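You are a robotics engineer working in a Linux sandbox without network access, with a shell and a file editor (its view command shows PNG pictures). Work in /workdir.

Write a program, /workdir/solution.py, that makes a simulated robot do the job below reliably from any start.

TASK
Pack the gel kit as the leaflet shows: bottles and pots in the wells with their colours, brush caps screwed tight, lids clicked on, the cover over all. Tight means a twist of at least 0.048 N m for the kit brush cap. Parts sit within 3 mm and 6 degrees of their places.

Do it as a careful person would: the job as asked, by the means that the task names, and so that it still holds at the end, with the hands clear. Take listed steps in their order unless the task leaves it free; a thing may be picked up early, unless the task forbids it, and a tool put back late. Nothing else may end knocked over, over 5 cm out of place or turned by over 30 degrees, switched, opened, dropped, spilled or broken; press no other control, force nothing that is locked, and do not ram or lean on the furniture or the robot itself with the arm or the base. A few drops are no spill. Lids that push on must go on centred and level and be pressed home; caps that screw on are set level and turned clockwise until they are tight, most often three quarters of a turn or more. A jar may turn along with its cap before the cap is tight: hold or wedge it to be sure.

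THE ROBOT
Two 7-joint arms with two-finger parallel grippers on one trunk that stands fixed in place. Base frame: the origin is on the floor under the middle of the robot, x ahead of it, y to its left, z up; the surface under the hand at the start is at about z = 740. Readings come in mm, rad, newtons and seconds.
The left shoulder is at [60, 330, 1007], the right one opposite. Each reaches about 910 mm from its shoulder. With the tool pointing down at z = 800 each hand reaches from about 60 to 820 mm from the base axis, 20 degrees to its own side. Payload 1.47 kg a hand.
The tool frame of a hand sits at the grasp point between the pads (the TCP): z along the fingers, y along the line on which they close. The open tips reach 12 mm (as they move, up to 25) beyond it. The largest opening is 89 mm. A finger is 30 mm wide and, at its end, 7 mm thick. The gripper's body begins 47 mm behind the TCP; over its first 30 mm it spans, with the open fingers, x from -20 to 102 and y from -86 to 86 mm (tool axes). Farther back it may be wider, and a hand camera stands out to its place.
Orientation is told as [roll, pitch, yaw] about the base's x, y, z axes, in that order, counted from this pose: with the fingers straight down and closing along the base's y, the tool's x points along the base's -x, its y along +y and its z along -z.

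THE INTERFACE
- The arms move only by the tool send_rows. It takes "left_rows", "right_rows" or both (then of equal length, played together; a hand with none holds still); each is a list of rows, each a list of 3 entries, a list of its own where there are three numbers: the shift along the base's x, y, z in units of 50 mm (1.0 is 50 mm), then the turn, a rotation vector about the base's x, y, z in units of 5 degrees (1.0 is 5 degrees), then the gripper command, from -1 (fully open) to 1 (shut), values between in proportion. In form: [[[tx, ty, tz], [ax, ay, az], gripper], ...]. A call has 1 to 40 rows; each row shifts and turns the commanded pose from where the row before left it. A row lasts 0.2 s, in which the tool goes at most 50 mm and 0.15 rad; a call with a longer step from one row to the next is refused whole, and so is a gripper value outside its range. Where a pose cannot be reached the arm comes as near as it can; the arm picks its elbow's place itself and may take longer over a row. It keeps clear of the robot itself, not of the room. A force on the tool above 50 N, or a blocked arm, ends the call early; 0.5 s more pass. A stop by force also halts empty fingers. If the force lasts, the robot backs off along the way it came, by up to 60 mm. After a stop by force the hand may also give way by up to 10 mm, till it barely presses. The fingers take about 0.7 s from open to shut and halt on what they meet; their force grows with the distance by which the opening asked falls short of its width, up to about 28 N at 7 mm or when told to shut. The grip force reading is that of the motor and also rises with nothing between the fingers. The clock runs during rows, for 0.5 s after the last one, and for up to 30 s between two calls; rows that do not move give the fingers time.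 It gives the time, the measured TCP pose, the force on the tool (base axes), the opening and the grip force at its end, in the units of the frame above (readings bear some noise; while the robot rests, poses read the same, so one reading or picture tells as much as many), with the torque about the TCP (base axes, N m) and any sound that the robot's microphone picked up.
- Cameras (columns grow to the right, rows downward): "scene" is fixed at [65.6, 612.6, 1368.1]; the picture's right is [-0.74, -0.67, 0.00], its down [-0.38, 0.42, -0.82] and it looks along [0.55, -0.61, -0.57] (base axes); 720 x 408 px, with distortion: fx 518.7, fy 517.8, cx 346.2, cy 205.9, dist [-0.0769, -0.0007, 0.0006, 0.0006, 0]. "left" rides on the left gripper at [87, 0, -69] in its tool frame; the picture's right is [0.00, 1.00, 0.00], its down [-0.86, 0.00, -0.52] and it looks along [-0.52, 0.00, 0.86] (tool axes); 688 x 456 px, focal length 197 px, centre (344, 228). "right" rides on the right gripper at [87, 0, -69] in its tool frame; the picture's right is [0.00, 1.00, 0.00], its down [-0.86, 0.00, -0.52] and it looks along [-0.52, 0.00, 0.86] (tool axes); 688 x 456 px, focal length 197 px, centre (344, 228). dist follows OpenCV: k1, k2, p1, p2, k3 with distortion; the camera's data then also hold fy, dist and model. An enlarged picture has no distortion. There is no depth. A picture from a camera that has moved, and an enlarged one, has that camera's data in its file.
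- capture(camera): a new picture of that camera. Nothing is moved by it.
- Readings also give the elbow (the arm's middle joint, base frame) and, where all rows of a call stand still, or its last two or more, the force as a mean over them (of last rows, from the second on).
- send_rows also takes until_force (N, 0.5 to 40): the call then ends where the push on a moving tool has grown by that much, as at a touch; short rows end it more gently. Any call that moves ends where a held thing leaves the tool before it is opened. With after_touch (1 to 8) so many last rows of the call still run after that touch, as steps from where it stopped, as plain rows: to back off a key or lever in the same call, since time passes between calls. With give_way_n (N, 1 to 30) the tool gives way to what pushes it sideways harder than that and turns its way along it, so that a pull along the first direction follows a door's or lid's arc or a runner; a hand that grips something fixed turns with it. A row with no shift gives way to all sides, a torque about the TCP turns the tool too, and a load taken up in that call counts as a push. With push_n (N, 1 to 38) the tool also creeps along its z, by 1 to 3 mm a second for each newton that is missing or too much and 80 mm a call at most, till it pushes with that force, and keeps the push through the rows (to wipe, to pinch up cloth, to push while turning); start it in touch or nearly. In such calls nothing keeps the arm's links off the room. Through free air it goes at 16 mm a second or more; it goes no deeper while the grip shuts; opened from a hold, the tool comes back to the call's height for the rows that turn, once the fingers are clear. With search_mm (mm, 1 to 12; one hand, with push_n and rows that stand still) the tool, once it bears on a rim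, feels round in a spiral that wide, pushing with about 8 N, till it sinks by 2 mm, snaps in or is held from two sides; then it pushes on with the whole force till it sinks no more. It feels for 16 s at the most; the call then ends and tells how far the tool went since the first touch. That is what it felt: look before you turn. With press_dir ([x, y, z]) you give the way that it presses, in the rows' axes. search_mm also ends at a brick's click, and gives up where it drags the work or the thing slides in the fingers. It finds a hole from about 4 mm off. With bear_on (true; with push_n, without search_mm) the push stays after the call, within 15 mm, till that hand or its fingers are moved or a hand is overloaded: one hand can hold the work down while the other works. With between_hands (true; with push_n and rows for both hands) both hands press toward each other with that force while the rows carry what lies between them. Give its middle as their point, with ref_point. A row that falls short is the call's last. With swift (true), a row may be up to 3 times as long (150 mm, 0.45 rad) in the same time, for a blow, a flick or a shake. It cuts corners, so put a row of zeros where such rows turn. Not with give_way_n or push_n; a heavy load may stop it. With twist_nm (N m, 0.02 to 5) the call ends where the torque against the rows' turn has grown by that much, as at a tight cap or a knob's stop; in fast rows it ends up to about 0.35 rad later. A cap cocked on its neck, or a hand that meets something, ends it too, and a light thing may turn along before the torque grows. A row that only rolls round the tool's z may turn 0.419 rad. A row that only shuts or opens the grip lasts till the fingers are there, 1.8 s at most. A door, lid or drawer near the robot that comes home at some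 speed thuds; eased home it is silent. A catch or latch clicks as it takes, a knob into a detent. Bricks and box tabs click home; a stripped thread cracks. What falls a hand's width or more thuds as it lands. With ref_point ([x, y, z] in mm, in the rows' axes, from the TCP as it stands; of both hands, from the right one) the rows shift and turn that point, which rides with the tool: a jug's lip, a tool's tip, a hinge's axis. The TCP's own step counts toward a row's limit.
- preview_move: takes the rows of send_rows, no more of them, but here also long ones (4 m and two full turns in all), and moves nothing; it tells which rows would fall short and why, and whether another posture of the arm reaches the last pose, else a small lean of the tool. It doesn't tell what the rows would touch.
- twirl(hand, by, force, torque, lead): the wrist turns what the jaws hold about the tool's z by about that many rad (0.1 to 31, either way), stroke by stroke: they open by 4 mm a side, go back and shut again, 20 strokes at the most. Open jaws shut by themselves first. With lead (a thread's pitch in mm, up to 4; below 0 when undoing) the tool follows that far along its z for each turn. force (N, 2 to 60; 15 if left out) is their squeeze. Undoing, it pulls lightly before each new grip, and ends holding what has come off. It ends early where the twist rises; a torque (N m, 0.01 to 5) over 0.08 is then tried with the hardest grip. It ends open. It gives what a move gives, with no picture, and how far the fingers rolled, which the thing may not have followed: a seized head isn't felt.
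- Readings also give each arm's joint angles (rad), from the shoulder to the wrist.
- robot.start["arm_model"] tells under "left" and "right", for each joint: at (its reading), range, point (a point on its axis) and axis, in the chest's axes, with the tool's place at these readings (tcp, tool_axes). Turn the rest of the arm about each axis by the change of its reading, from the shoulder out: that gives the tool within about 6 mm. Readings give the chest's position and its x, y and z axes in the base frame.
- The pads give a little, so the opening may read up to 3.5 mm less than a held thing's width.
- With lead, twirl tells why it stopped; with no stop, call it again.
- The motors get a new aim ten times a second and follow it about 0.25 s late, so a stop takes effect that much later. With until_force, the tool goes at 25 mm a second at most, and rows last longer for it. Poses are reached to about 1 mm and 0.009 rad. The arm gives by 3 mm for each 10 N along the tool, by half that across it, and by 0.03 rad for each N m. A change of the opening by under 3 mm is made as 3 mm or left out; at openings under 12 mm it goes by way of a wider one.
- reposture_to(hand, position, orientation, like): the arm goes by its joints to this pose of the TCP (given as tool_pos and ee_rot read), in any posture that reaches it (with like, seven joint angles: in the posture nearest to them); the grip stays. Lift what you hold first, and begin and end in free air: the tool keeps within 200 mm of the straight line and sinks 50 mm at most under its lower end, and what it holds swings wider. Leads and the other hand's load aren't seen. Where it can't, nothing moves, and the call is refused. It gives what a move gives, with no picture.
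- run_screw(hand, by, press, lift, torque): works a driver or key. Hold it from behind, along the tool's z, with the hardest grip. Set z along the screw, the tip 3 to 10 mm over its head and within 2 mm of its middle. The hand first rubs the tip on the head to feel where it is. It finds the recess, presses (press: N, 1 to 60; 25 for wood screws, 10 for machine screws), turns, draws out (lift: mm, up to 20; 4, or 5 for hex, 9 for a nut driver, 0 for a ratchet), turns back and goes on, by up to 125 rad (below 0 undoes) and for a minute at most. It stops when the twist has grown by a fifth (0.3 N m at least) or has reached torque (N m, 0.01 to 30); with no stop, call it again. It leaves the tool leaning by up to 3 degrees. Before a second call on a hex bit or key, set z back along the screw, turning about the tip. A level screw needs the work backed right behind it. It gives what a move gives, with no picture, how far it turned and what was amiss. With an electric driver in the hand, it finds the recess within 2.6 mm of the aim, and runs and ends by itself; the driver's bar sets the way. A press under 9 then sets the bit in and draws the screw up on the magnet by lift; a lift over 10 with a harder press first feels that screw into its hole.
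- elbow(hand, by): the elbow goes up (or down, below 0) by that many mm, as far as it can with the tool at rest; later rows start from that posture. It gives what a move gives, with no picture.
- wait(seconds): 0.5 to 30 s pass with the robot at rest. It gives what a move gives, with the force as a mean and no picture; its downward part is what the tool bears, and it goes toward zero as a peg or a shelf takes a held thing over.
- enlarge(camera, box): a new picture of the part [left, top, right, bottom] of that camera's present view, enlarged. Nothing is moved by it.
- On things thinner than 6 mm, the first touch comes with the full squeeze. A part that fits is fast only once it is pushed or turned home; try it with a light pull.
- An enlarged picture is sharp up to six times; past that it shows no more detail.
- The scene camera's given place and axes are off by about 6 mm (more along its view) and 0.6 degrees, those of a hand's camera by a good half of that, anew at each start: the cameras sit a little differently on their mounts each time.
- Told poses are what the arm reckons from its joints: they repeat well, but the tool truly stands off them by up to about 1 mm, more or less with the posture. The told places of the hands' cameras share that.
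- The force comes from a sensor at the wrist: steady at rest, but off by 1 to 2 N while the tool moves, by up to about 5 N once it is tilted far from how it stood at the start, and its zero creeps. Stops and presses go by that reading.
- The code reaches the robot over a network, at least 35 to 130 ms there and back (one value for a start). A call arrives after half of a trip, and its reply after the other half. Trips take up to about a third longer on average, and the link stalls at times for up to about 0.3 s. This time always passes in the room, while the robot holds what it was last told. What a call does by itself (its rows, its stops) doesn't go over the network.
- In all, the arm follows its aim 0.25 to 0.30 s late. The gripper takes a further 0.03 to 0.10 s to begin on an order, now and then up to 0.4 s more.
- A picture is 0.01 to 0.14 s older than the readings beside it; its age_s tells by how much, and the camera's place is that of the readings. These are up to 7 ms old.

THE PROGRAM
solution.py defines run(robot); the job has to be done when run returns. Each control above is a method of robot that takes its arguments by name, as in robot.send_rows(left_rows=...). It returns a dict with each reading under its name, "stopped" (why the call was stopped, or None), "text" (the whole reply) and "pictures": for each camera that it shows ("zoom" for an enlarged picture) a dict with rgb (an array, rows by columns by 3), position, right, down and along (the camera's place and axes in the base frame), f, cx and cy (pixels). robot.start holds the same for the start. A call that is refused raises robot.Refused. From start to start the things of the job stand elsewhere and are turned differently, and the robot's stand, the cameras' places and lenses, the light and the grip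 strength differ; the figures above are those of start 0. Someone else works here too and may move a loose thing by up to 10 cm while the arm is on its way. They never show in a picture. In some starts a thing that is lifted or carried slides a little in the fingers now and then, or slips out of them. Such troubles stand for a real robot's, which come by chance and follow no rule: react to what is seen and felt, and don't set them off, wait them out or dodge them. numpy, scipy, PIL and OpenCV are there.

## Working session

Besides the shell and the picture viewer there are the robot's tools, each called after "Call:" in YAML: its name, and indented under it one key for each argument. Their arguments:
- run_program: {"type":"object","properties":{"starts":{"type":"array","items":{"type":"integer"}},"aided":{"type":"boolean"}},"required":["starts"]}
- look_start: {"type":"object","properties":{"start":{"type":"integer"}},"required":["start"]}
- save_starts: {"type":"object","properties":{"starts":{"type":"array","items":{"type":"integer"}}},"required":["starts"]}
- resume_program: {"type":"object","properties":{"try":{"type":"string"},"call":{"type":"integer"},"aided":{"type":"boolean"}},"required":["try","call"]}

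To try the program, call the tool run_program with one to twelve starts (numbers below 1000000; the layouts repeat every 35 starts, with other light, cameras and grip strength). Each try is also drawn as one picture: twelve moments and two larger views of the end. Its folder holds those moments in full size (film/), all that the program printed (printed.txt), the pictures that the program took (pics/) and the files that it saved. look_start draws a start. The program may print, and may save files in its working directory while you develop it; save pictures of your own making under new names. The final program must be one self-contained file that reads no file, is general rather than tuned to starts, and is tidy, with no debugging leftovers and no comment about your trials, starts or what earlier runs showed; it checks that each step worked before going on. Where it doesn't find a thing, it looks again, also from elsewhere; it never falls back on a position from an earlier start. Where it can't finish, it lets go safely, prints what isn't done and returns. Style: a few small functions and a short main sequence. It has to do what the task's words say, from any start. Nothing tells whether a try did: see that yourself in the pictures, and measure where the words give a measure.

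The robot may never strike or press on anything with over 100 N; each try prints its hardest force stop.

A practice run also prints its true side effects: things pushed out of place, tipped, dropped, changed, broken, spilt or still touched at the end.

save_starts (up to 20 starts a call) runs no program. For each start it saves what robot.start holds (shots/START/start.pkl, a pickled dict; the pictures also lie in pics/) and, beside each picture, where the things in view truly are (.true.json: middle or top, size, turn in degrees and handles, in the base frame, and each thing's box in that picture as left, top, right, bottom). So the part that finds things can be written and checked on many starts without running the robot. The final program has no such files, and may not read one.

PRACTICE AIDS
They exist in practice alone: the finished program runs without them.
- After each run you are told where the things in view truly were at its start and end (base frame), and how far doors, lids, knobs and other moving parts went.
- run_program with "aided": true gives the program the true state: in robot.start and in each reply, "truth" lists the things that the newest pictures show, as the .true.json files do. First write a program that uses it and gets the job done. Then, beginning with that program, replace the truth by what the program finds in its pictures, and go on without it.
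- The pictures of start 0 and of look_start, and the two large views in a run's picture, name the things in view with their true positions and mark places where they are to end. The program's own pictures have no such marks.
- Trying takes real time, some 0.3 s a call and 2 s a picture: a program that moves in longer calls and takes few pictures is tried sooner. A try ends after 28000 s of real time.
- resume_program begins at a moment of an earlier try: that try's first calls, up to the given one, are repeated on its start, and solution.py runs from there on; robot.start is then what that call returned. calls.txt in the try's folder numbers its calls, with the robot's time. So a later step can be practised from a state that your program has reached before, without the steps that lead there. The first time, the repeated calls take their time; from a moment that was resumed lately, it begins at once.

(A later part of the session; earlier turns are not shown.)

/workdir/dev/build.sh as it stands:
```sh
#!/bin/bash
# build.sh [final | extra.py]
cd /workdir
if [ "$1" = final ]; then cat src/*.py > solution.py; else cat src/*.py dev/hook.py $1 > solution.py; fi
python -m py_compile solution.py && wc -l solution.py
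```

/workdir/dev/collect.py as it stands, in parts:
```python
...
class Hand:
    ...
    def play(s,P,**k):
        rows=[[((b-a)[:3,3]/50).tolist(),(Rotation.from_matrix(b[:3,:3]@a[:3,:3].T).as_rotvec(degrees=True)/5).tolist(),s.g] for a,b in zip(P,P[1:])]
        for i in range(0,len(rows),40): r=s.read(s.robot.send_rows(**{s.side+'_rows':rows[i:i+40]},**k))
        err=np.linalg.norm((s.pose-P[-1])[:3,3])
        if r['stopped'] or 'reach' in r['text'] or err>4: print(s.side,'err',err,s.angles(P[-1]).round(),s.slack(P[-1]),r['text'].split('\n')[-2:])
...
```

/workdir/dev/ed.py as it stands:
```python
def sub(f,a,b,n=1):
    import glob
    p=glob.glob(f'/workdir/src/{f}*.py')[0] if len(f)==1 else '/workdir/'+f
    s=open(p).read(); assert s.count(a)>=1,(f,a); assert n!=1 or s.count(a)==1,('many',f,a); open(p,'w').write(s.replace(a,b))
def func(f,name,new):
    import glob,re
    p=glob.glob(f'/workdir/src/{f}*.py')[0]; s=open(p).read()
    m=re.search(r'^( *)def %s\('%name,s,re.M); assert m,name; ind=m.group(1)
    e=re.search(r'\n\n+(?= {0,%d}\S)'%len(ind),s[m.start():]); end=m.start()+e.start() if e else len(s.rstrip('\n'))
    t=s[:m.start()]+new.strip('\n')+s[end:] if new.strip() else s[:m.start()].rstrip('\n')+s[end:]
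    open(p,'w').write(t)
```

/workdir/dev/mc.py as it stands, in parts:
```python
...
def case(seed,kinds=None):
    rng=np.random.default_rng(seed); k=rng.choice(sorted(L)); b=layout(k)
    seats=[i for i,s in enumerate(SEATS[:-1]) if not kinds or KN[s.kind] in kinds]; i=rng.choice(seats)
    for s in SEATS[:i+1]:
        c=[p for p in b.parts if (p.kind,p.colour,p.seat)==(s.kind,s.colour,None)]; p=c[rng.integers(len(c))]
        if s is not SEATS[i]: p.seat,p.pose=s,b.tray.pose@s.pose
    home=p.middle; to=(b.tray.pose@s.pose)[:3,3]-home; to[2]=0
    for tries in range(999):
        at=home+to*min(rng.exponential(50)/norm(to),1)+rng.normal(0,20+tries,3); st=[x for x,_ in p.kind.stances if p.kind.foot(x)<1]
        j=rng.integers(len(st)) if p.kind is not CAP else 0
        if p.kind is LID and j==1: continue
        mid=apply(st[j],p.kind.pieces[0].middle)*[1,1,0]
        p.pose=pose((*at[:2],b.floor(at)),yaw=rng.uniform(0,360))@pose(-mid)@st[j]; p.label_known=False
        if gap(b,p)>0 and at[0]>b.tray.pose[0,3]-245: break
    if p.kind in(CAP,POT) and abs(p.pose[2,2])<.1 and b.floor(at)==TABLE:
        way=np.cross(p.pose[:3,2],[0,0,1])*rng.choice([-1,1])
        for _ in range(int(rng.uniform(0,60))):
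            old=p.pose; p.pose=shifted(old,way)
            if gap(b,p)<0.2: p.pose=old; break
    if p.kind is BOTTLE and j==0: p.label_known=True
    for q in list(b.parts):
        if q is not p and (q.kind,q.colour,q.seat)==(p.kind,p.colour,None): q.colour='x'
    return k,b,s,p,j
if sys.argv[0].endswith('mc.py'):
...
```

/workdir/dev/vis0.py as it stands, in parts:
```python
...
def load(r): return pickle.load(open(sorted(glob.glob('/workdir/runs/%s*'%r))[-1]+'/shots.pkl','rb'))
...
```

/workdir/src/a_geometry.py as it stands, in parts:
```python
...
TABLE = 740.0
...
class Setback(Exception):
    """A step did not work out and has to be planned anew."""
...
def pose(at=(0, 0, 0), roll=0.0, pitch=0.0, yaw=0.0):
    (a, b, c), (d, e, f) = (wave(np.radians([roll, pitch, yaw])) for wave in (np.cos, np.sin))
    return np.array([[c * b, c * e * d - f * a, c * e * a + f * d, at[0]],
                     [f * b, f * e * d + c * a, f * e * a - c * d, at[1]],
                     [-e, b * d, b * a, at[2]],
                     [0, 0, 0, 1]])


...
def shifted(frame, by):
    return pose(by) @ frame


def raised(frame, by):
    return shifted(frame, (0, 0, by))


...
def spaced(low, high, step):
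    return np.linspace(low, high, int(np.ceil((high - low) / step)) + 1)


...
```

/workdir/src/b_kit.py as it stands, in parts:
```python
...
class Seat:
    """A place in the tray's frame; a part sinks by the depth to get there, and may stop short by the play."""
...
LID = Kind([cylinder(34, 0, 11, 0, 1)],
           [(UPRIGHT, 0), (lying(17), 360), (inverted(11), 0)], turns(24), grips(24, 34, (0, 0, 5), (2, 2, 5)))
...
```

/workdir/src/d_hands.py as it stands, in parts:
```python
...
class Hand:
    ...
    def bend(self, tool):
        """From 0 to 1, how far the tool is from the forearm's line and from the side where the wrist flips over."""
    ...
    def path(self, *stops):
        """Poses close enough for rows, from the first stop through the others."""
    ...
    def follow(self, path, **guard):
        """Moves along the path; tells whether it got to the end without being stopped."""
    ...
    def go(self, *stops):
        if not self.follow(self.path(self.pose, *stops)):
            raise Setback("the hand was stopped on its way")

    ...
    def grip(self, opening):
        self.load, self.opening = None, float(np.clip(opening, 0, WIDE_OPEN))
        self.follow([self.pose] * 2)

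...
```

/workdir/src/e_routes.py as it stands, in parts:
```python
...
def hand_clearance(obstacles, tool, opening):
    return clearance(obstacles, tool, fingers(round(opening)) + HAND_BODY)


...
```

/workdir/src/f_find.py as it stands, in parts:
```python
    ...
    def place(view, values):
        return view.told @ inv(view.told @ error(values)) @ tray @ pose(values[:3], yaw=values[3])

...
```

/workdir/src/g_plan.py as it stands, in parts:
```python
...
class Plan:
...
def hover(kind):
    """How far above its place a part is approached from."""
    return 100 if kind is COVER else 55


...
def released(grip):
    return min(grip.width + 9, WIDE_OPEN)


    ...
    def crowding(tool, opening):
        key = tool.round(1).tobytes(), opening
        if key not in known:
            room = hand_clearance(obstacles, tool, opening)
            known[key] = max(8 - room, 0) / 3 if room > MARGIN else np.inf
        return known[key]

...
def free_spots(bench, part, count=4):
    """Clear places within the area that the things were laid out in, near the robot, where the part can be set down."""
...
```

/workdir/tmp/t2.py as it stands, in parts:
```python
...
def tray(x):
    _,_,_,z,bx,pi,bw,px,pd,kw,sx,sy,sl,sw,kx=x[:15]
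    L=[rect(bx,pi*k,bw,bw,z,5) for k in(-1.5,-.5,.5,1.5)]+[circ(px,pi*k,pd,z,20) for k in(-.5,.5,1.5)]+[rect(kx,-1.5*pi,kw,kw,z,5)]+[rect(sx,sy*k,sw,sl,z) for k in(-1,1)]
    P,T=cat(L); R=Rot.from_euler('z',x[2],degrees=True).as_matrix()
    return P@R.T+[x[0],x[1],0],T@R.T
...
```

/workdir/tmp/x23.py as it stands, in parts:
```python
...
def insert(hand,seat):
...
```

View /workdir/tmp/a.png

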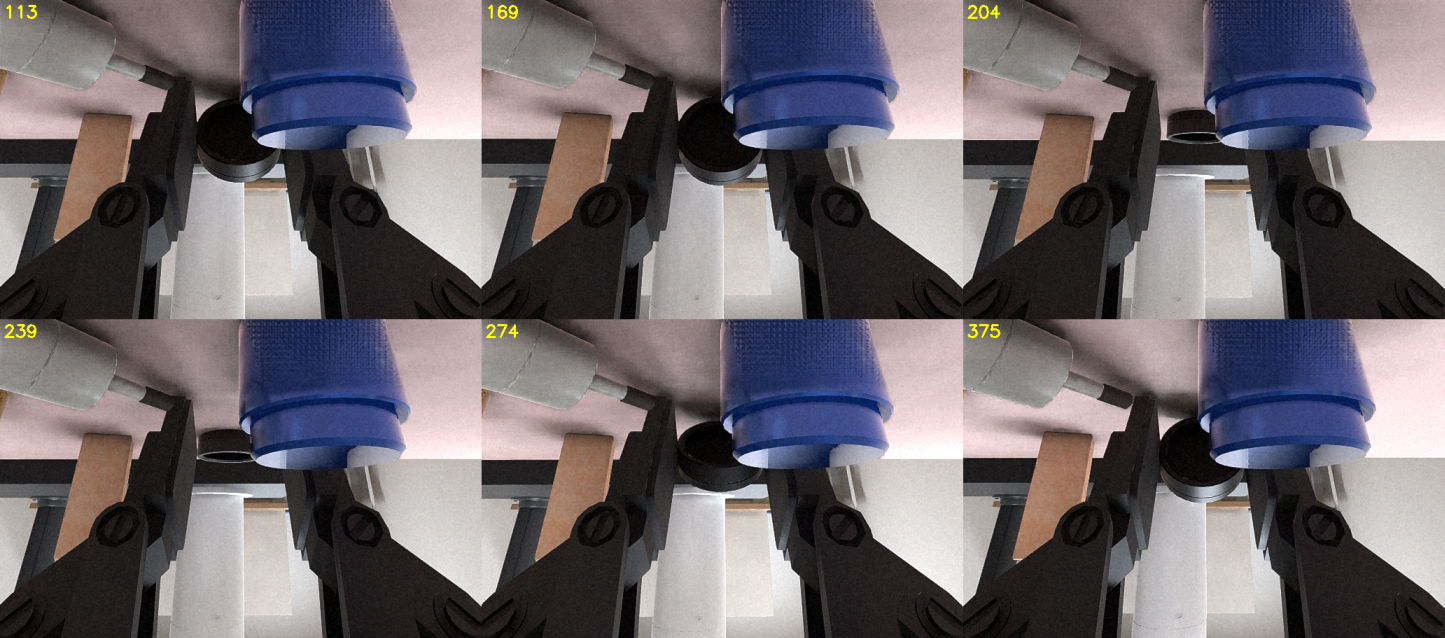

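```bash
cd /workdir; sed -n 1076,1185p runs/028_start18/log.txt | grep -v "^adjust" | cut -c1-330; sed -n 1066,1080p runs/028_start16/log.txt | cut -c1-200
```

```text
pick 
  #750 t1426 r 18 (298.4 -448.7 1020.1) (0.1 19.8 -179.9) F (-0.1 1.2 0.9) T (-0.170 0.030 -0.080) gap 42.8 q (-41 84 13)
  #752 t1430 l 19 (333.9 71.7 823.8) (0.1 -0.3 173.6) F (0.2 0.3 -0.6) T (-0.010 0.000 -0.010) gap 88.8 q (8 36 31)
  #753 t1431 l 1 (334.1 72.0 824.1) (0.1 -0.2 173.6) F (0.1 0.3 -0.6) T (-0.010 0.000 -0.010) gap 88.8 q (8 36 31)
  #754 view l (333.34 71.79 824.35) (0.1 -0.2 173.6) bend 0.59 slack 342
refind board 0.49 moved (-0.43 0.51 0.00) (0.0 -0.0 -0.4) 0.1s
confirm rose board (333.8 72.5 757.0) y-6.7 t90.0 | truth mini emery board err (-1.2 -0.5 0.0) yaw -97.0 tilt 0
  #755 t1432 l 1 (334.9 72.5 822.9) (-0.2 0.1 173.6) F (0.1 0.4 -0.6) T (-0.020 -0.010 0.000) gap 88.8 q (7 36 32)
  #756 t1436 l 14 u (334.5 72.6 768.1) (-0.2 0.1 173.6) F (0.2 0.2 -0.4) T (0.000 0.020 -0.010) gap 88.8 q (-20 27 52)
  #757 t1437 l 1 (335.0 70.9 771.3) (0.0 0.1 173.2) F (-1.8 -0.6 8.5) T (0.030 0.090 0.040) gap 74.5 q (-19 27 50)
  #758 t1438 l 2 (334.9 73.6 823.7) (0.0 0.2 173.2) F (-0.4 0.2 -0.5) T (0.000 -0.070 -0.010) gap 73.1 q (9 36 29)
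put 
  #760 t1442 l 14 (369.9 282.2 782.2) (-0.2 0.0 -179.8) F (-0.1 0.2 -0.2) T (0.010 -0.030 0.000) gap 73.1 q (10 26 2)
  #761 view l (369.25 282.13 782.37) (-0.2 -0.0 180.2) bend 0.43 slack 411
check_hold SLID (1.56 0.09 13.17) at (370.8 282.1 769.2) y0.2 t90.9 | truth mini emery board err (0.8 0.1 2.2) yaw -90.0 tilt 0
  #762 t1443 l 1 (367.7 283.7 772.5) (-0.1 0.6 -179.8) F (-0.5 0.5 -1.0) T (-0.030 -0.090 -0.010) gap 73.1 q (8 23 3)
insert 
  #763 t1445 l 15 u (368.1 283.4 768.2) (-0.1 0.6 -179.9) F (-0.3 0.2 -0.6) T (0.000 -0.060 -0.020) gap 73.1 q (7 21 4) stopped in row 6 (left hand): touch
  #764 t1446 l 1 (368.4 283.3 767.9) (-0.1 0.6 -179.9) F (-0.4 -0.2 1.5) T (0.030 -0.040 -0.020) gap 73.1 q (6 21 4)
  #765 t1447 l 1 (368.4 283.3 767.9) (-0.1 0.7 -179.9) F (0.1 -0.1 0.9) T (0.070 -0.100 -0.030) gap 73.1 q (6 21 4)
  #766 t1448 l 1 (368.6 283.3 767.7) (-0.1 0.6 -179.9) F (-2.2 0.8 6.6) T (-0.010 -0.010 -0.010) gap 73.6 q (6 21 4)
sink gap 2.2 calls 4
  #767 t1449 l 1 (368.3 283.2 767.8) (-0.1 0.6 -179.9) F (-0.5 0.1 -0.6) T (0.020 -0.090 -0.020) gap 87.6 q (6 21 4)
  #768 t1450 l 2 (367.2 283.0 820.8) (-0.1 0.8 -180.0) F (-0.4 0.4 -0.7) T (-0.010 -0.070 -0.010) gap 87.6 q (16 35 -3)
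  #769 view l (367.04 282.57 821.04) (-0.1 0.9 180.0) bend 0.56 slack 410
refind board 0.60 moved (-2.01 0.16 0.00) (-0.0 0.0 0.4) 0.1s
confirm rose board (367.1 283.3 753.0) y0.4 t90.0 | truth mini emery board err (-0.9 0.3 0.0) yaw -90.0 tilt 0
RESULT edge w78 True
pick 
  #770 t1454 l 13 (301.5 450.5 1020.4) (0.2 20.1 180.0) F (-0.2 -0.1 -0.4) T (0.070 -0.060 -0.020) gap 87.6 q (7 65 -34)
  #771 preview right right hand would fall short: row 32, 33, 34, 35 (row 32: the arm would meet the other arm; short by 1.0 mm and 0.175 rad; no clear posture reaches the last pose from here; it does with the tool turned by [0.14, 0.0, 0.227] rad about the base axes)
  #772 preview right right hand would fall short: row 32, 33, 34, 35 (row 32: the arm would meet the other arm; short by 1.0 mm and 0.175 rad; no clear posture reaches the last pose from here; it does with the tool turned by [0.14, 0.0, 0.227] rad about the base axes)
!! travel: the arm can't get there
!! pick: the arm can't get there
FAILED the arm can't get there
  #773 t1456 r 1 (298.6 -448.5 1019.8) (0.1 19.7 -179.9) F (-0.1 1.0 0.7) T (-0.160 0.010 -0.060) gap 50.7 q (-41 84 13)
  #775 t1458 l 10 (379.2 295.4 871.3) (-0.3 -0.1 171.2) F (0.1 0.1 -0.7) T (0.020 0.000 -0.010) gap 87.6 q (12 47 -12)
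  #776 t1459 l 1 (379.0 295.8 871.5) (-0.3 0.0 171.2) F (0.0 -0.1 -0.7) T (0.050 -0.010 -0.010) gap 87.6 q (12 47 -12)
  #777 view l (378.52 295.60 871.75) (-0.3 0.1 171.2) bend 0.72 slack 380
  #778 t1462 l 10 (300.6 450.4 1019.5) (0.4 20.0 -179.8) F (0.2 0.1 -0.4) T (0.040 -0.020 -0.030) gap 87.6 q (7 65 -34)
  #780 t1469 r 29 (276.4 267.1 871.3) (-0.2 0.1 -86.5) F (-0.4 0.8 1.1) T (-0.140 -0.060 0.000) gap 50.7 q (14 63 -31)
  #781 t1470 r 1 (276.6 266.8 871.6) (-0.1 0.1 -86.5) F (0.0 0.9 1.0) T (-0.150 0.000 0.000) gap 88.8 q (14 63 -31)
  #782 view r (277.54 266.25 872.19) (-0.1 0.1 273.5) bend 0.88 slack 79
inspect [777, 782] rose board from (369.1 283.1 742.0) y-90.0 t180.0: 0.30 (367.3 283.0 753.0) y-0.1 t90.0 | truth mini emery board err (-0.7 0.0 0.0) yaw -90.0 tilt 0
RESULT edge w78 False
pick 
  #784 t1477 r 18 (345.6 283.5 818.3) (0.1 -34.9 -0.5) F (-0.3 0.6 0.7) T (-0.080 0.020 -0.080) gap 88.8 q (-27 45 -86)
  #785 t1478 r 1 (345.7 283.4 817.9) (0.0 -34.8 -0.5) F (-0.3 0.7 0.3) T (-0.080 -0.030 -0.080) gap 88.8 q (-27 45 -86)
  #786 view r (346.97 283.06 818.41) (0.0 -34.9 359.5) bend 0.77 slack 93
refind board 0.23 moved (1.44 -0.42 0.00) (-0.0 -0.0 0.5) 0.1s
confirm rose board (368.7 282.6 753.0) y0.4 t90.0 | truth mini emery board err (0.7 -0.4 0.0) yaw -90.0 tilt 0
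  #787 t1479 r 1 (346.3 282.7 817.9) (0.5 -35.2 0.5) F (0.0 0.8 0.2) T (-0.100 0.000 -0.090) gap 88.8 q (-28 43 -86)
  #788 t1482 r 14 u (345.9 283.0 763.1) (0.4 -35.2 0.5) F (-0.4 0.8 0.5) T (-0.100 -0.010 -0.080) gap 88.8 q (-29 39 -83)
  #789 t1484 r 1 (346.2 283.6 764.1) (0.4 -35.3 0.6) F (0.3 1.8 2.3) T (-0.200 -0.020 -0.100) gap 70.0 q (-28 39 -83)
!! pick: the fingers did not close on the part
FAILED the fingers did not close on the part
  #790 t1485 r 1 (346.8 282.7 762.9) (0.3 -35.3 0.6) F (-0.2 1.2 0.7) T (-0.150 0.020 -0.130) gap 78.1 q (-29 39 -83)
  #791 t1492 r 33 (297.3 -448.5 1021.0) (-0.1 20.4 -179.8) F (-0.1 1.0 0.6) T (-0.150 0.000 -0.050) gap 78.1 q (-36 79 7)
  #793 t1495 l 9 (366.6 344.0 871.2) (-0.1 -0.2 171.4) F (-0.2 0.3 -0.4) T (0.000 -0.060 -0.010) gap 87.6 q (10 48 -19)
  #794 view l (365.90 343.82 871.44) (-0.1 -0.1 171.4) bend 0.73 slack 393
  #795 t1497 l 9 (300.2 450.5 1020.4) (0.0 20.0 179.8) F (-0.2 0.0 -0.6) T (0.070 -0.090 -0.020) gap 87.6 q (6 65 -34)
  #797 t1503 r 26 (323.0 154.0 833.2) (-0.1 39.8 -87.1) F (-0.2 1.2 1.1) T (-0.310 -0.040 0.000) gap 78.1 q (-13 -4 -38)
  #798 t1504 r 1 (323.0 153.7 833.2) (0.0 39.8 -87.2) F (-0.3 1.4 1.5) T (-0.350 -0.070 -0.020) gap 88.8 q (-13 -4 -38)
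  #799 view r (323.81 153.53 833.60) (0.0 39.8 272.9) bend 0.41 slack 291
inspect [794, 799] rose board from (369.1 283.1 742.0) y-60.0 t180.0: 0.24 (392.7 285.2 742.0) y80.4 t0.0 | truth mini emery board err (-0.3 0.2 0.0) yaw -99.0 tilt 90
RESULT edge w78 False
pick 
  #800 preview right right hand would fall short: row 5, 6, 7, 8, 9, 10, 11, 12, 13, 14, 15, 16, 17, 18, 19, 20, 21, 22, 23, 24, 25, 26, 27, 28, 29 (row 5: joint 1 at its end (1 is at the shoulder); short by 6.0 mm and 0.07 rad; another posture of the arm reaches the last pose)
  #801 t1513 r 26 (300.0 -448.7 1020.0) (0.0 19.9 179.9) F (-0.3 1.0 0.7) T (-0.140 0.000 -0.060) gap 88.8 q (-36 78 7)
  #802 preview right right hand would fall short: row 13, 14, 15, 16, 17, 18, 19, 20, 30, 31, 32, 33, 34 (row 13: the arm would meet the other arm; short by 28.0 mm and 0.017 rad; another posture of the arm reaches the last pose)
!! travel: the arm can't get there
!! pick: the arm can't get there
FAILED the arm can't get there
  #804 t1516 l 12 (367.0 248.0 882.0) (-0.2 0.3 171.6) F (-0.2 0.1 -0.2) T (0.030 -0.050 -0.010) gap 87.6 q (17 50 -7)
  #805 view l (366.03 247.93 882.03) (-0.2 0.3 171.6) bend 0.74 slack 380
  #806 t1520 l 12 (300.8 451.2 1020.5) (0.1 19.6 179.7) F (-0.3 0.1 -0.4) T (0.060 -0.100 -0.030) gap 87.6 q (7 66 -34)
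  #808 t1526 r 30 (283.4 312.9 882.7) (-0.3 0.1 -116.6) F (-0.6 0.9 1.1) T (-0.150 -0.090 -0.010) gap 88.8 q (-1 72 8)
  #809 view r (283.94 312.30 882.85) (-0.3 0.1 243.4) bend 0.95 slack 33
inspect [805, 809] rose board from (369.1 283.1 753.0) y150.0 t90.0: 0.25 (391.9 285.2 742.0) y80.5 t0.0 | truth mini emery board err (-1.1 0.2 0.0) yaw -99.0 tilt 90
RESULT flat w78 False
pick 
  #810 preview right right hand would fall short: row 7, 8, 9, 10, 11, 12, 13, 25 (row 7: the arm would meet the other arm; short by 4.0 mm and 0.052 rad; another posture of the arm reaches the last pose)
  #811 t1535 r 30 (300.1 -449.2 1020.3) (-0.2 20.0 179.5) F (0.0 1.0 0.6) T (-0.150 0.010 -0.060) gap 88.8 q (-36 79 8)
  #812 preview right right hand would fall short: row 13, 14, 15, 16, 17, 18, 19, 20 (row 13: the arm would meet the other arm; short by 29.0 mm and 0.017 rad; another posture of the arm reaches the last pose)
!! travel: the arm can't get there
!! pick: the arm can't get there
FAILED the arm can't get there
  #814 t1538 l 10 (378.7 295.1 882.1) (-0.2 0.2 171.6) F (-0.2 0.4 -0.4) T (-0.010 -0.050 0.000) gap 87.6 q (13 49 -12)
  #815 view l (377.79 294.62 882.03) (-0.2 0.2 171.6) bend 0.74 slack 377
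  #816 t1542 l 10 (301.3 451.0 1020.3) (0.0 20.0 179.7) F (0.0 0.2 -0.4) T (0.060 -0.040 -0.020) gap 87.6 q (7 65 -35)
  #818 t1548 r 29 (278.7 266.9 882.4) (-0.1 0.1 -86.6) F (-0.1 1.0 1.0) T (-0.150 -0.020 0.000) gap 88.8 q (7 64 -27)
  #819 view r (279.62 266.30 883.02) (0.0 0.1 273.4) bend 0.90 slack 77
inspect [815, 819] rose board from (369.1 283.1 753.0) y180.0 t90.0: 0.23 (390.4 285.2 742.0) y79.9 t0.0 | truth mini emery board err (-2.6 0.2 0.0) yaw -99.0 tilt 90
RESULT flat w78 False
pick 
  #820 preview right right hand would fall short: row 8, 9, 10, 11, 12, 13, 14, 15, 25, 26, 27, 28, 29 (row 8: the arm would meet the other arm; short by 3.0 mm and 0.052 rad; another posture of the arm reaches the last pose)
  #821 t1557 r 29 (299.5 -449.3 1019.9) (0.2 20.1 179.8) F (-0.3 1.2 0.6) T (-0.160 -0.010 -0.060) gap 88.8 q (-37 79 8)
  #822 preview right right hand would fall short: row 13, 14, 15, 16, 17, 18, 19, 20, 30, 31, 32, 33, 34 (row 13: the arm would meet the other arm; short by 29.0 mm and 0.017 rad; another posture of the arm reaches the last pose)
!! travel: the arm can't get there
!! pick: the arm can't get there
FAILED the arm can't get there
  #824 t1561 l 12 (366.3 247.5 882.9) (-0.1 0.0 171.5) F (-0.5 0.2 -0.5) T (0.030 -0.080 -0.010) gap 87.6 q (18 51 -8)
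  #825 view l (365.91 247.26 883.79) (-0.1 -0.0 171.5) bend 0.75 slack 378
  #826 t1564 l 12 (300.7 451.4 1019.7) (0.1 20.0 -179.9) F (0.1 0.3 -0.4) T (0.020 -0.030 -0.040) gap 87.6 q (7 65 -34)
  #828 t1571 r 30 (283.4 315.7 882.8) (-0.3 -0.3 -116.6) F (-0.2 1.3 1.1) T (-0.210 -0.040 0.000) gap 88.8 q (0 73 7)
  #829 view r (284.38 315.18 882.96) (-0.3 -0.3 243.4) bend 0.96 slack 28
inspect [825, 829] rose board from (369.1 283.1 753.0) y150.0 t90.0: 0.26 (392.1 285.2 742.0) y80.4 t0.0 | truth mini emery board err (-0.9 0.2 0.0) yaw -99.0 tilt 90
RESULT flat w78 False
confirm rose board (520.5 -198.6 753.0) y32.4 t90.0 | truth mini emery board err (0.5 1.4 0.0) yaw -60.0 tilt 0
RESULT flat w78 True
pick 
  #728 t1128 r 7 (537.3 -188.8 819.2) (0.1 -29.9 -147.7) F (0.5 -0.5 0.0) T (0.060 0.050 -0.060) gap 86.7 q (-4 84 -12)
  #729 t1129 r 1 (537.4 -188.7 819.2) (0.3 -29.9 -147.8) F (0.0 -0.3 -0.2) T (0.020 0.010 -0.040) gap 86.7 q (-4 84 -12)
  #730 view r (537.25 -187.98 819.42) (0.2 -29.9 212.2) bend 1.00 slack 94
refind board 0.31 moved (-0.34 0.01 0.00) (0.0 0.0 0.5) 0.1s
confirm rose board (520.1 -198.6 753.0) y32.9 t90.0 | truth mini emery board err (0.1 1.4 0.0) yaw -60.0 tilt 0
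  #731 t1130 r 1 (536.7 -188.2 819.4) (0.2 -29.8 -147.2) F (0.0 -0.3 -0.1) T (0.020 0.000 -0.030) gap 86.7 q (-4 84 -12)
  #732 t1133 r 14 u (536.7 -188.2 763.8) (0.2 -29.9 -147.3) F (0.1 -0.2 -0.1) T (0.010 0.010 -0.030) gap 86.7 q (-4 78 -12)
  #733 t1134 r 1 (536.9 -188.2 763.9) (0.2 -29.9 -147.3) F (0.1 -0.3 0.0) T (0.020 0.010 -0.030) gap 69.6 q (-4 78 -12)
!! pick: the fingers did not close on the part
FAILED the fingers did not close on the part
  #734 t1136 r 1 (536.8 -188.2 763.8) (0.2 -29.9 -147.3) F (0.1 -0.3 0.1) T (0.020 0.000 -0.020) gap 77.7 q (-4 78 -12)
  #735 t1140 r 20 (300.1 -452.1 1020.7) (-0.2 20.1 -179.9) F (-0.3 0.0 0.1) T (-0.020 -0.030 0.000) gap 77.7 q (-15 67 -14)
```

```bash
cd /workdir; python - <<'E'
import sys; sys.path.insert(0,'dev')
from ed import sub,func
sub('b','''    """A place in the tray's frame; a part sinks by the depth to get there, and may stop short by the play."""
''','''    """A place in the tray's frame; a part sinks by the depth to get there, and may stop short by the play.

    A part that is set on its edge to be toppled is dragged so far toward its underside.
    """
''')
sub('b','''    play: float = 7.0
''','''    play: float = 7.0
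    drag: float = 0.0
''')
sub('g','''def best_plan(''','''def leaving(seat, goal, hold):
    """The tool's poses from setting a part down to letting it go."""
    return [goal @ pose((0, 0, -by)) @ inv(hold) for by in spaced(0, seat.drag, 10)]


def best_plan(''')
sub('g','''            plan.cost += crowding(plan.goal @ inv(plan.hold), released(plan.grip))
''','''            plan.cost += max(crowding(tool, released(plan.grip)) for tool in leaving(plan.seat, plan.goal, plan.hold))
''')
sub('g','''    return [[Seat("", part.kind, part.colour, inv(bench.tray.pose) @ pose((*spot, TABLE)) @ place, 0) for place in places]
            for spot in free_spots(bench, part)]
''','''    return [[Seat("", part.kind, part.colour, inv(bench.tray.pose) @ pose((*spot, TABLE)) @ place, depth=0,
                  drag=20 if part.kind is LID and abs(place[2, 2]) < 0.5 else 0) for place in places]
            for spot in free_spots(bench, part)]
''')
sub('h','''        tool = bench.tray.pose @ seat.pose @ twin @ inv(hand.hold)
        strain = hand.strain(raised(tool, hover(seat.kind)))
        room = hand_clearance(obstacles, tool, released(grip)) if strain < np.inf else 0
''','''        tools = leaving(seat, bench.tray.pose @ seat.pose @ twin, hand.hold)
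        strain = hand.strain(raised(tools[0], hover(seat.kind)))
        room = min(hand_clearance(obstacles, tool, released(grip)) for tool in tools) if strain < np.inf else 0
''')
sub('h','''def put(''','''def topple(hand, drag):
    """Drags a lid's edge over the table until it tilts in the fingers; let go, it falls on its open side."""
    way, hand.load = hand.load.pose[:3, 2] * [-1, -1, 0], None
    hand.follow([hand.pose] + [shifted(hand.pose, way * by - [0, 0, 2]) for by in spaced(0, drag, 2.3)])


def put(''')
sub('h','''    insert(hand, seat)
    hand.grip(released(grip))
    part.pose = bench.tray.pose @ goal
    hand.go(raised(hand.pose, hover(part.kind)))
''','''    insert(hand, seat)
    if seat.drag:
        topple(hand, seat.drag)
    hand.grip(released(grip))
    part.pose = bench.tray.pose @ goal
    hand.go(raised(hand.pose, hover(part.kind)))
    if seat.drag:
        raise Setback("the lid was turned over and has to be found again")
''')
sub('b','''def released''','''def released''',0) if False else None
sub('d','''        tight = [(slack - 380) / 30, (35 - slack) / 15, -place[..., 1] * self.sign / 120, (0.45 - self.bend(tool)) * 7]
''','''        across = -place[..., 1] * self.sign
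        tight = [(slack - 380) / 30, (35 - slack) / 15, across / 120, (across - 190) / 20, (0.45 - self.bend(tool)) * 7]
''')
E
grep -n "def released" -A2 src/g_plan.py; python dev/mc.py 40 0 lid 2>&1 | tail; python dev/mc.py 40 100 board 2>&1 | tail
```

```text
76:def released(grip):
77-    return min(grip.width + 9, WIDE_OPEN)
78-
  File "<string>", line 15, in simulate
  File "/workdir/src/g_plan.py", line 200, in plan_for
    for plan in chain(precautions(bench), [min(plans, key=price)], *(ways_out(bench, part) for part in parts)):
                ~~~~~^^^^^^^^^^^^^^^^^^^^^^^^^^^^^^^^^^^^^^^^^^^^^^^^^^^^^^^^^^^^^^^^^^^^^^^^^^^^^^^^^^^^^^^^^
  File "/workdir/src/g_plan.py", line 190, in precautions
    if part.kind in (CAP, POT, LID, BLOCK) and gets_shut_in(bench, part):
                                               ~~~~~~~~~~~~^^^^^^^^^^^^^
  File "/workdir/src/g_plan.py", line 181, in gets_shut_in
    turn = max(index for index, seat in enumerate(SEATS) if seat.sort == part.sort)
ValueError: max() iterable argument is empty
Still running in the background as job /tmp/bash_jobs.1000/65f2b6c2451a (pid 7290).
```

```bash
cd /workdir; kill -- -$(cat /tmp/bash_jobs.1000/65f2b6c2451a/pid); sed -i 's/^    return k,b,s,p,j/    b.done=[SEATS[0]]; return k,b,s,p,j/' dev/mc.py; (timeout 500 python dev/mc.py 30 0 lid > tmp/m1.txt 2>&1 &  timeout 500 python dev/mc.py 30 100 board > tmp/m2.txt 2>&1; wait); tail tmp/m1.txt tmp/m2.txt
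```

```text
==> tmp/m1.txt <==
{('lid', 0): (0, 20), ('lid', 2): (0, 10), ('makeshift', 0): (0, 0), ('neighbour', 0): (0, 0)} 160s

==> tmp/m2.txt <==
119 L 7 ('board', 1) rel [-116.  -40.    2.] abs [514. -89.] y-169 legs 1 FAIL right emery board: no part for it is in sight and in re
127 L 9 ('board', 1) rel [-60.  49.  29.] abs [620.  99.] y17 legs 1 FAIL left emery board: no part for it is in sight and in rea
{('board', 0): (0, 19), ('board', 1): (2, 11), ('makeshift', 0): (0, 0), ('neighbour', 0): (0, 1)} 204s
```

```bash
cd /workdir; dev/build.sh
```

```text
1716 solution.py
```

Call:
run_program:
  starts: [18,19,20,21,22,23]
  aided: true

```text
start 18: the program ran to its end; ended at 1243 s after 775 calls; force stops 0; side effects: none; picture: runs/029_start18/film.png
truly, at the start (base frame, mm): red kit bottle middle [415.0, 165.0, 760.0], turned -153.0 degrees; pink kit bottle middle [452.0, 320.0, 760.0], turned -156.0 degrees; purple kit bottle middle [510.0, 502.0, 760.0], turned 122.0 degrees; teal kit bottle middle [340.0, 197.0, 760.0], turned -10.0 degrees; gold glitter pot middle [410.0, 75.0, 755.0], turned 1.0 degrees; silver glitter pot middle [716.0, -236.0, 755.0], turned 51.0 degrees; blue glitter pot middle [429.0, -222.0, 755.0], turned 42.0 degrees; buffing block middle [647.0, 88.0, 768.0], turned 122.0 degrees; mini emery board middle [335.0, 73.0, 757.0], turned -97.0 degrees; mini emery board middle [323.0, -31.0, 757.0], turned -97.0 degrees; clear kit cover middle [575.0, 331.0, 786.0], turned -89.0 degrees; kit brush cap middle [682.0, 205.0, 749.0], turned -180.0 degrees; kit brush cap middle [406.0, -104.0, 749.0], turned 168.0 degrees; kit brush cap middle [542.0, -82.0, 749.0], turned -93.0 degrees; kit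 brush cap middle [512.0, -207.0, 749.0], turned -21.0 degrees; pot lid middle [353.0, -277.0, 745.0], turned -142.0 degrees
truly, at the end (base frame, mm): red kit bottle middle [571.0, 172.0, 772.0], turned -90.0 degrees; pink kit bottle middle [571.0, 124.0, 772.0], turned -90.0 degrees; purple kit bottle middle [570.0, 76.0, 772.0], turned -90.0 degrees; teal kit bottle middle [570.0, 28.0, 772.0], turned -90.0 degrees; gold glitter pot middle [526.0, 172.0, 767.0], turned 14.0 degrees; silver glitter pot middle [524.0, 125.0, 767.0], turned 38.0 degrees; blue glitter pot middle [524.0, 76.0, 767.0], turned 26.0 degrees; buffing block middle [525.0, 28.0, 779.0], turned 180.0 degrees; mini emery board middle [482.0, 148.0, 765.0], turned -90.0 degrees; mini emery board middle [483.0, 53.0, 765.0], turned -90.0 degrees; clear kit cover middle [530.0, 100.0, 798.0], turned -90.0 degrees; kit brush cap middle [570.0, 28.0, 787.0], turned 51.0 degrees; kit brush cap middle [571.0, 124.0, 787.0], turned 48.0 degrees; kit brush cap middle [571.0, 172.0, 787.0], turned 110.0 degrees; kit brush cap middle [570.0, 76.0, 787.0], turned 109.0 degrees; pot lid middle [524.0, 76.0, 781.0], turned -116.0 degrees
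teal bottle: the part slipped out of the fingers
The kit is packed.
clock 1243 wall 1062 cpu 85 calls 775

start 19: the program ran to its end; ended at 1286 s after 799 calls; force stops 0; side effects: none; picture: runs/029_start19/film.png
truly, at the start (base frame, mm): red kit bottle middle [532.0, 308.0, 760.0], turned 8.0 degrees; pink kit bottle middle [522.0, 152.0, 760.0], turned -152.0 degrees; purple kit bottle middle [481.0, 243.0, 760.0], turned 117.0 degrees; teal kit bottle middle [467.0, 27.0, 760.0], turned 101.0 degrees; gold glitter pot middle [462.0, -450.0, 755.0], turned 157.0 degrees; silver glitter pot middle [526.0, -349.0, 755.0], turned 58.0 degrees; blue glitter pot middle [718.0, -84.0, 755.0], turned -169.0 degrees; buffing block middle [459.0, -97.0, 768.0], turned 2.0 degrees; mini emery board middle [397.0, 117.0, 757.0], turned -99.0 degrees; mini emery board middle [382.0, 14.0, 757.0], turned -99.0 degrees; clear kit cover middle [665.0, 295.0, 786.0], turned -105.0 degrees; kit brush cap middle [455.0, -150.0, 749.0], turned -72.0 degrees; kit brush cap middle [507.0, -265.0, 749.0], turned -150.0 degrees; kit brush cap middle [745.0, -390.0, 749.0], turned -102.0 degrees; kit brush cap middle [431.0, -300.0, 749.0], turned -69.0 degrees; pot lid middle [565.0, -264.0, 745.0], turned 164.0 degrees
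truly, at the end (base frame, mm): red kit bottle middle [620.0, 72.0, 772.0], turned -91.0 degrees; pink kit bottle middle [620.0, 24.0, 772.0], turned -91.0 degrees; purple kit bottle middle [620.0, -24.0, 772.0], turned -90.0 degrees; teal kit bottle middle [620.0, -72.0, 772.0], turned -90.0 degrees; gold glitter pot middle [575.0, 72.0, 767.0], turned -175.0 degrees; silver glitter pot middle [575.0, 23.0, 767.0], turned 60.0 degrees; blue glitter pot middle [574.0, -24.0, 767.0], turned 173.0 degrees; buffing block middle [573.0, -72.0, 779.0], turned -1.0 degrees; mini emery board middle [532.0, -46.0, 765.0], turned -91.0 degrees; mini emery board middle [533.0, 46.0, 765.0], turned -90.0 degrees; clear kit cover middle [580.0, 0.0, 798.0], turned 90.0 degrees; kit brush cap middle [620.0, -72.0, 787.0], turned 91.0 degrees; kit brush cap middle [620.0, 72.0, 787.0], turned 63.0 degrees; kit brush cap middle [620.0, 24.0, 787.0], turned 81.0 degrees; kit brush cap middle [620.0, -24.0, 787.0], turned 97.0 degrees; pot lid middle [575.0, 23.0, 781.0], turned -155.0 degrees
right emery board: the part slipped out of the fingers
The kit is packed.
clock 1286 wall 1120 cpu 117 calls 799

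start 20: the program ran to its end; ended at 4028 s after 2546 calls; force stops 0; side effects: none; picture: runs/029_start20/film.png
truly, at the start (base frame, mm): red kit bottle middle [434.0, 321.0, 760.0], turned 52.0 degrees; pink kit bottle middle [574.0, 434.0, 760.0], turned -97.0 degrees; purple kit bottle middle [589.0, 490.0, 760.0], turned -49.0 degrees; teal kit bottle middle [516.0, 287.0, 760.0], turned 171.0 degrees; gold glitter pot middle [605.0, -67.0, 755.0], turned -90.0 degrees; silver glitter pot middle [788.0, -55.0, 755.0], turned 105.0 degrees; blue glitter pot middle [398.0, 154.0, 755.0], turned 65.0 degrees; buffing block middle [738.0, 63.0, 768.0], turned -92.0 degrees; mini emery board middle [511.0, 184.0, 757.0], turned -86.0 degrees; mini emery board middle [518.0, 80.0, 757.0], turned -86.0 degrees; clear kit cover middle [687.0, 333.0, 786.0], turned 100.0 degrees; kit brush cap middle [568.0, -123.0, 749.0], turned -49.0 degrees; kit brush cap middle [646.0, -209.0, 749.0], turned -76.0 degrees; kit brush cap middle [526.0, -24.0, 749.0], turned -107.0 degrees; kit brush cap middle [636.0, -360.0, 749.0], turned -161.0 degrees; pot lid middle [436.0, 34.0, 745.0], turned 48.0 degrees
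truly, at the end (base frame, mm): red kit bottle middle [671.0, 173.0, 772.0], turned -89.0 degrees; pink kit bottle middle [672.0, 125.0, 772.0], turned -90.0 degrees; purple kit bottle middle [417.0, -180.0, 753.0], turned 0.0 degrees; teal kit bottle middle [672.0, 29.0, 772.0], turned -89.0 degrees; gold glitter pot middle [605.0, -67.0, 755.0], turned -90.0 degrees; silver glitter pot middle [788.0, -55.0, 755.0], turned 105.0 degrees; blue glitter pot middle [398.0, 154.0, 755.0], turned 65.0 degrees; buffing block middle [738.0, 63.0, 768.0], turned -92.0 degrees; mini emery board middle [511.0, 184.0, 757.0], turned -86.0 degrees; mini emery board middle [518.0, 80.0, 757.0], turned -86.0 degrees; clear kit cover middle [687.0, 333.0, 786.0], turned 100.0 degrees; kit brush cap middle [672.0, 125.0, 787.0], turned 2.0 degrees; kit brush cap middle [435.0, -180.0, 753.0], turned 90.0 degrees; kit brush cap middle [671.0, 173.0, 787.0], turned 50.0 degrees; kit brush cap middle [636.0, -360.0, 749.0], turned -161.0 degrees; pot lid middle [436.0, 34.0, 745.0], turned 48.0 degrees
Set down to be taken anew: the part does not go in
Set down to be taken anew: the part does not go in
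Set down to be taken anew: the part does not go in
Set down to be taken anew: the part does not go in
Set down to be taken anew: the part does not go in
Set down to be taken anew: the part does not go in
Set down to be taken anew: the part does not go in
Set down to be taken anew: the part has slid in the fingers
Set down to be taken anew: the part does not go in
Set down to be taken anew: the part does not go in
Set down to be taken anew: the part does not go in
Set down to be taken anew: the part has slid in the fingers
Set down to be taken anew: the part does not go in
Set down to be taken anew: the part has slid in the fingers
Set down to be taken anew: the part does not go in
Set down to be taken anew: the part does not go in
Set down to be taken anew: the part does not go in
Set down to be taken anew: the part does not go in
Set down to be taken anew: the part has slid in the fingers
Set down to be taken anew: the part does not go in
Gave up: too many setbacks
Not done: cap on the purple bottle, cap on the teal bottle, gold pot, silver pot, blue pot, lid on the gold pot, lid on the silver pot, lid on the blue pot, left emery board, right emery board, buffing block, cover
clock 4028 wall 3988 cpu 72 calls 2546

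start 21: the program ran to its end; ended at 1048 s after 647 calls; force stops 0; side effects: none; picture: runs/029_start21/film.png
truly, at the start (base frame, mm): red kit bottle middle [351.0, 115.0, 760.0], turned 38.0 degrees; pink kit bottle middle [423.0, 404.0, 760.0], turned 25.0 degrees; purple kit bottle middle [455.0, 184.0, 760.0], turned 168.0 degrees; teal kit bottle middle [514.0, 234.0, 760.0], turned 135.0 degrees; gold glitter pot middle [745.0, -339.0, 755.0], turned 10.0 degrees; silver glitter pot middle [382.0, -208.0, 755.0], turned -158.0 degrees; blue glitter pot middle [736.0, -195.0, 755.0], turned 178.0 degrees; buffing block middle [368.0, 20.0, 768.0], turned 179.0 degrees; mini emery board middle [451.0, 63.0, 757.0], turned -101.0 degrees; mini emery board middle [430.0, -39.0, 757.0], turned -101.0 degrees; clear kit cover middle [647.0, 237.0, 786.0], turned -70.0 degrees; kit brush cap middle [592.0, -228.0, 749.0], turned 173.0 degrees; kit brush cap middle [750.0, -58.0, 749.0], turned 4.0 degrees; kit brush cap middle [517.0, -303.0, 749.0], turned -107.0 degrees; kit brush cap middle [702.0, -121.0, 749.0], turned 171.0 degrees; pot lid middle [472.0, -464.0, 745.0], turned 73.0 degrees
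truly, at the end (base frame, mm): red kit bottle middle [620.0, 22.0, 772.0], turned -90.0 degrees; pink kit bottle middle [620.0, -26.0, 772.0], turned -90.0 degrees; purple kit bottle middle [620.0, -74.0, 772.0], turned -90.0 degrees; teal kit bottle middle [620.0, -122.0, 772.0], turned -91.0 degrees; gold glitter pot middle [573.0, 22.0, 767.0], turned 24.0 degrees; silver glitter pot middle [573.0, -26.0, 767.0], turned -173.0 degrees; blue glitter pot middle [574.0, -73.0, 767.0], turned 128.0 degrees; buffing block middle [574.0, -122.0, 779.0], turned 90.0 degrees; mini emery board middle [531.0, -96.0, 765.0], turned -90.0 degrees; mini emery board middle [532.0, -3.0, 765.0], turned -90.0 degrees; clear kit cover middle [579.0, -50.0, 798.0], turned -90.0 degrees; kit brush cap middle [620.0, -122.0, 787.0], turned 32.0 degrees; kit brush cap middle [620.0, -74.0, 787.0], turned 39.0 degrees; kit brush cap middle [620.0, 22.0, 787.0], turned 87.0 degrees; kit brush cap middle [620.0, -26.0, 787.0], turned 38.0 degrees; pot lid middle [574.0, -73.0, 781.0], turned 131.0 degrees
The kit is packed.
clock 1048 wall 901 cpu 53 calls 647

start 22: the program ran to its end; ended at 1472 s after 964 calls; force stops 0; side effects: none; picture: runs/029_start22/film.png
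truly, at the start (base frame, mm): red kit bottle middle [716.0, 18.0, 760.0], turned 133.0 degrees; pink kit bottle middle [444.0, 511.0, 760.0], turned -3.0 degrees; purple kit bottle middle [725.0, 68.0, 760.0], turned 14.0 degrees; teal kit bottle middle [474.0, 324.0, 760.0], turned -62.0 degrees; gold glitter pot middle [464.0, -51.0, 755.0], turned 3.0 degrees; silver glitter pot middle [533.0, -144.0, 755.0], turned -47.0 degrees; blue glitter pot middle [551.0, -410.0, 755.0], turned -96.0 degrees; buffing block middle [398.0, -107.0, 768.0], turned 162.0 degrees; mini emery board middle [443.0, 187.0, 757.0], turned -108.0 degrees; mini emery board middle [410.0, 88.0, 757.0], turned -108.0 degrees; clear kit cover middle [630.0, 322.0, 786.0], turned -137.0 degrees; kit brush cap middle [572.0, -300.0, 749.0], turned 146.0 degrees; kit brush cap middle [703.0, -70.0, 749.0], turned -73.0 degrees; kit brush cap middle [753.0, -136.0, 749.0], turned -97.0 degrees; kit brush cap middle [461.0, -291.0, 749.0], turned 128.0 degrees; pot lid middle [664.0, -349.0, 745.0], turned 7.0 degrees
truly, at the end (base frame, mm): red kit bottle middle [620.0, 122.0, 772.0], turned -90.0 degrees; pink kit bottle middle [620.0, 74.0, 772.0], turned -90.0 degrees; purple kit bottle middle [620.0, 26.0, 772.0], turned -90.0 degrees; teal kit bottle middle [620.0, -22.0, 772.0], turned -90.0 degrees; gold glitter pot middle [575.0, 121.0, 767.0], turned 34.0 degrees; silver glitter pot middle [574.0, 75.0, 767.0], turned -77.0 degrees; blue glitter pot middle [575.0, 26.0, 767.0], turned -82.0 degrees; buffing block middle [574.0, -22.0, 779.0], turned 89.0 degrees; mini emery board middle [532.0, 3.0, 765.0], turned -89.0 degrees; mini emery board middle [532.0, 98.0, 765.0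], turned -90.0 degrees; clear kit cover middle [581.0, 50.0, 798.0], turned 91.0 degrees; kit brush cap middle [620.0, 74.0, 787.0], turned -6.0 degrees; kit brush cap middle [620.0, 26.0, 787.0], turned 82.0 degrees; kit brush cap middle [620.0, -22.0, 787.0], turned -22.0 degrees; kit brush cap middle [620.0, 122.0, 787.0], turned 67.0 degrees; pot lid middle [575.0, 121.0, 781.0], turned 10.0 degrees
cap on the red bottle: the tray is not where it was seen
Set down to be taken anew: the tray is not where it was seen
The kit is packed.
clock 1472 wall 1254 cpu 85 calls 964

start 23: the program ran to its end; ended at 5292 s after 4372 calls; force stops 1, the hardest at 50 N; side effects: none; picture: runs/029_start23/film.png
truly, at the start (base frame, mm): red kit bottle middle [498.0, 263.0, 760.0], turned -49.0 degrees; pink kit bottle middle [588.0, 195.0, 760.0], turned -63.0 degrees; purple kit bottle middle [803.0, 83.0, 760.0], turned 66.0 degrees; teal kit bottle middle [640.0, 271.0, 760.0], turned -88.0 degrees; gold glitter pot middle [590.0, -312.0, 755.0], turned -79.0 degrees; silver glitter pot middle [486.0, -139.0, 755.0], turned 98.0 degrees; blue glitter pot middle [674.0, -210.0, 755.0], turned -82.0 degrees; buffing block middle [583.0, -87.0, 768.0], turned -117.0 degrees; mini emery board middle [507.0, 111.0, 757.0], turned -88.0 degrees; mini emery board middle [511.0, 8.0, 757.0], turned -88.0 degrees; clear kit cover middle [638.0, 449.0, 786.0], turned 99.0 degrees; kit brush cap middle [584.0, -9.0, 749.0], turned 156.0 degrees; kit brush cap middle [828.0, 5.0, 749.0], turned -151.0 degrees; kit brush cap middle [839.0, -215.0, 749.0], turned 24.0 degrees; kit brush cap middle [636.0, -122.0, 749.0], turned -160.0 degrees;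 pot lid middle [738.0, 188.0, 745.0], turned -173.0 degrees
truly, at the end (base frame, mm): red kit bottle middle [743.0, 132.0, 772.0], turned -95.0 degrees; pink kit bottle middle [739.0, 85.0, 772.0], turned -95.0 degrees; purple kit bottle middle [734.0, 37.0, 772.0], turned -95.0 degrees; teal kit bottle middle [730.0, -11.0, 772.0], turned -96.0 degrees; gold glitter pot middle [696.0, 138.0, 767.0], turned -106.0 degrees; silver glitter pot middle [692.0, 90.0, 767.0], turned 140.0 degrees; blue glitter pot middle [688.0, 42.0, 767.0], turned -103.0 degrees; buffing block middle [583.0, -87.0, 768.0], turned -117.0 degrees; mini emery board middle [507.0, 111.0, 757.0], turned -88.0 degrees; mini emery board middle [511.0, 8.0, 757.0], turned -88.0 degrees; clear kit cover middle [640.0, 450.0, 786.0], turned 100.0 degrees; kit brush cap middle [743.0, 132.0, 787.0], turned 45.0 degrees; kit brush cap middle [734.0, 37.0, 787.0], turned 33.0 degrees; kit brush cap middle [730.0, -11.0, 787.0], turned -20.0 degrees; kit brush cap middle [739.0, 85.0, 787.0], turned 78.0 degrees; pot lid middle [696.0, 138.0, 781.0], turned -64.0 degrees
lid on the gold pot: the fingers did not close on the part
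lid on the gold pot: the tray is not where it was seen
lid on the gold pot: the fingers did not close on the part
lid on the gold pot: the tray is not where it was seen
lid on the silver pot: there is no room for the fingers
lid on the silver pot: the lid was turned over and has to be found again
lid on the silver pot: the fingers did not close on the part
lid on the silver pot: there is no room for the fingers
lid on the silver pot: the fingers did not close on the part
lid on the blue pot: the lid was turned over and has to be found again
lid on the blue pot: the lid was turned over and has to be found again
lid on the blue pot: the fingers did not close on the part
lid on the blue pot: the lid was turned over and has to be found again
lid on the blue pot: the lid was turned over and has to be found again
lid on the blue pot: the lid was turned over and has to be found again
lid on the blue pot: the lid was turned over and has to be found again
lid on the blue pot: the lid was turned over and has to be found again
lid on the blue pot: the lid was turned over and has to be found again
lid on the blue pot: the fingers did not close on the part
lid on the blue pot: the fingers met something
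lid on the blue pot: the lid was turned over and has to be found again
lid on the blue pot: the lid was turned over and has to be found again
lid on the blue pot: the lid was turned over and has to be found again
Gave up: too many setbacks
Not done: lid on the blue pot, left emery board, right emery board, buffing block, cover
clock 5292 wall 6404 cpu 553 calls 4372
```

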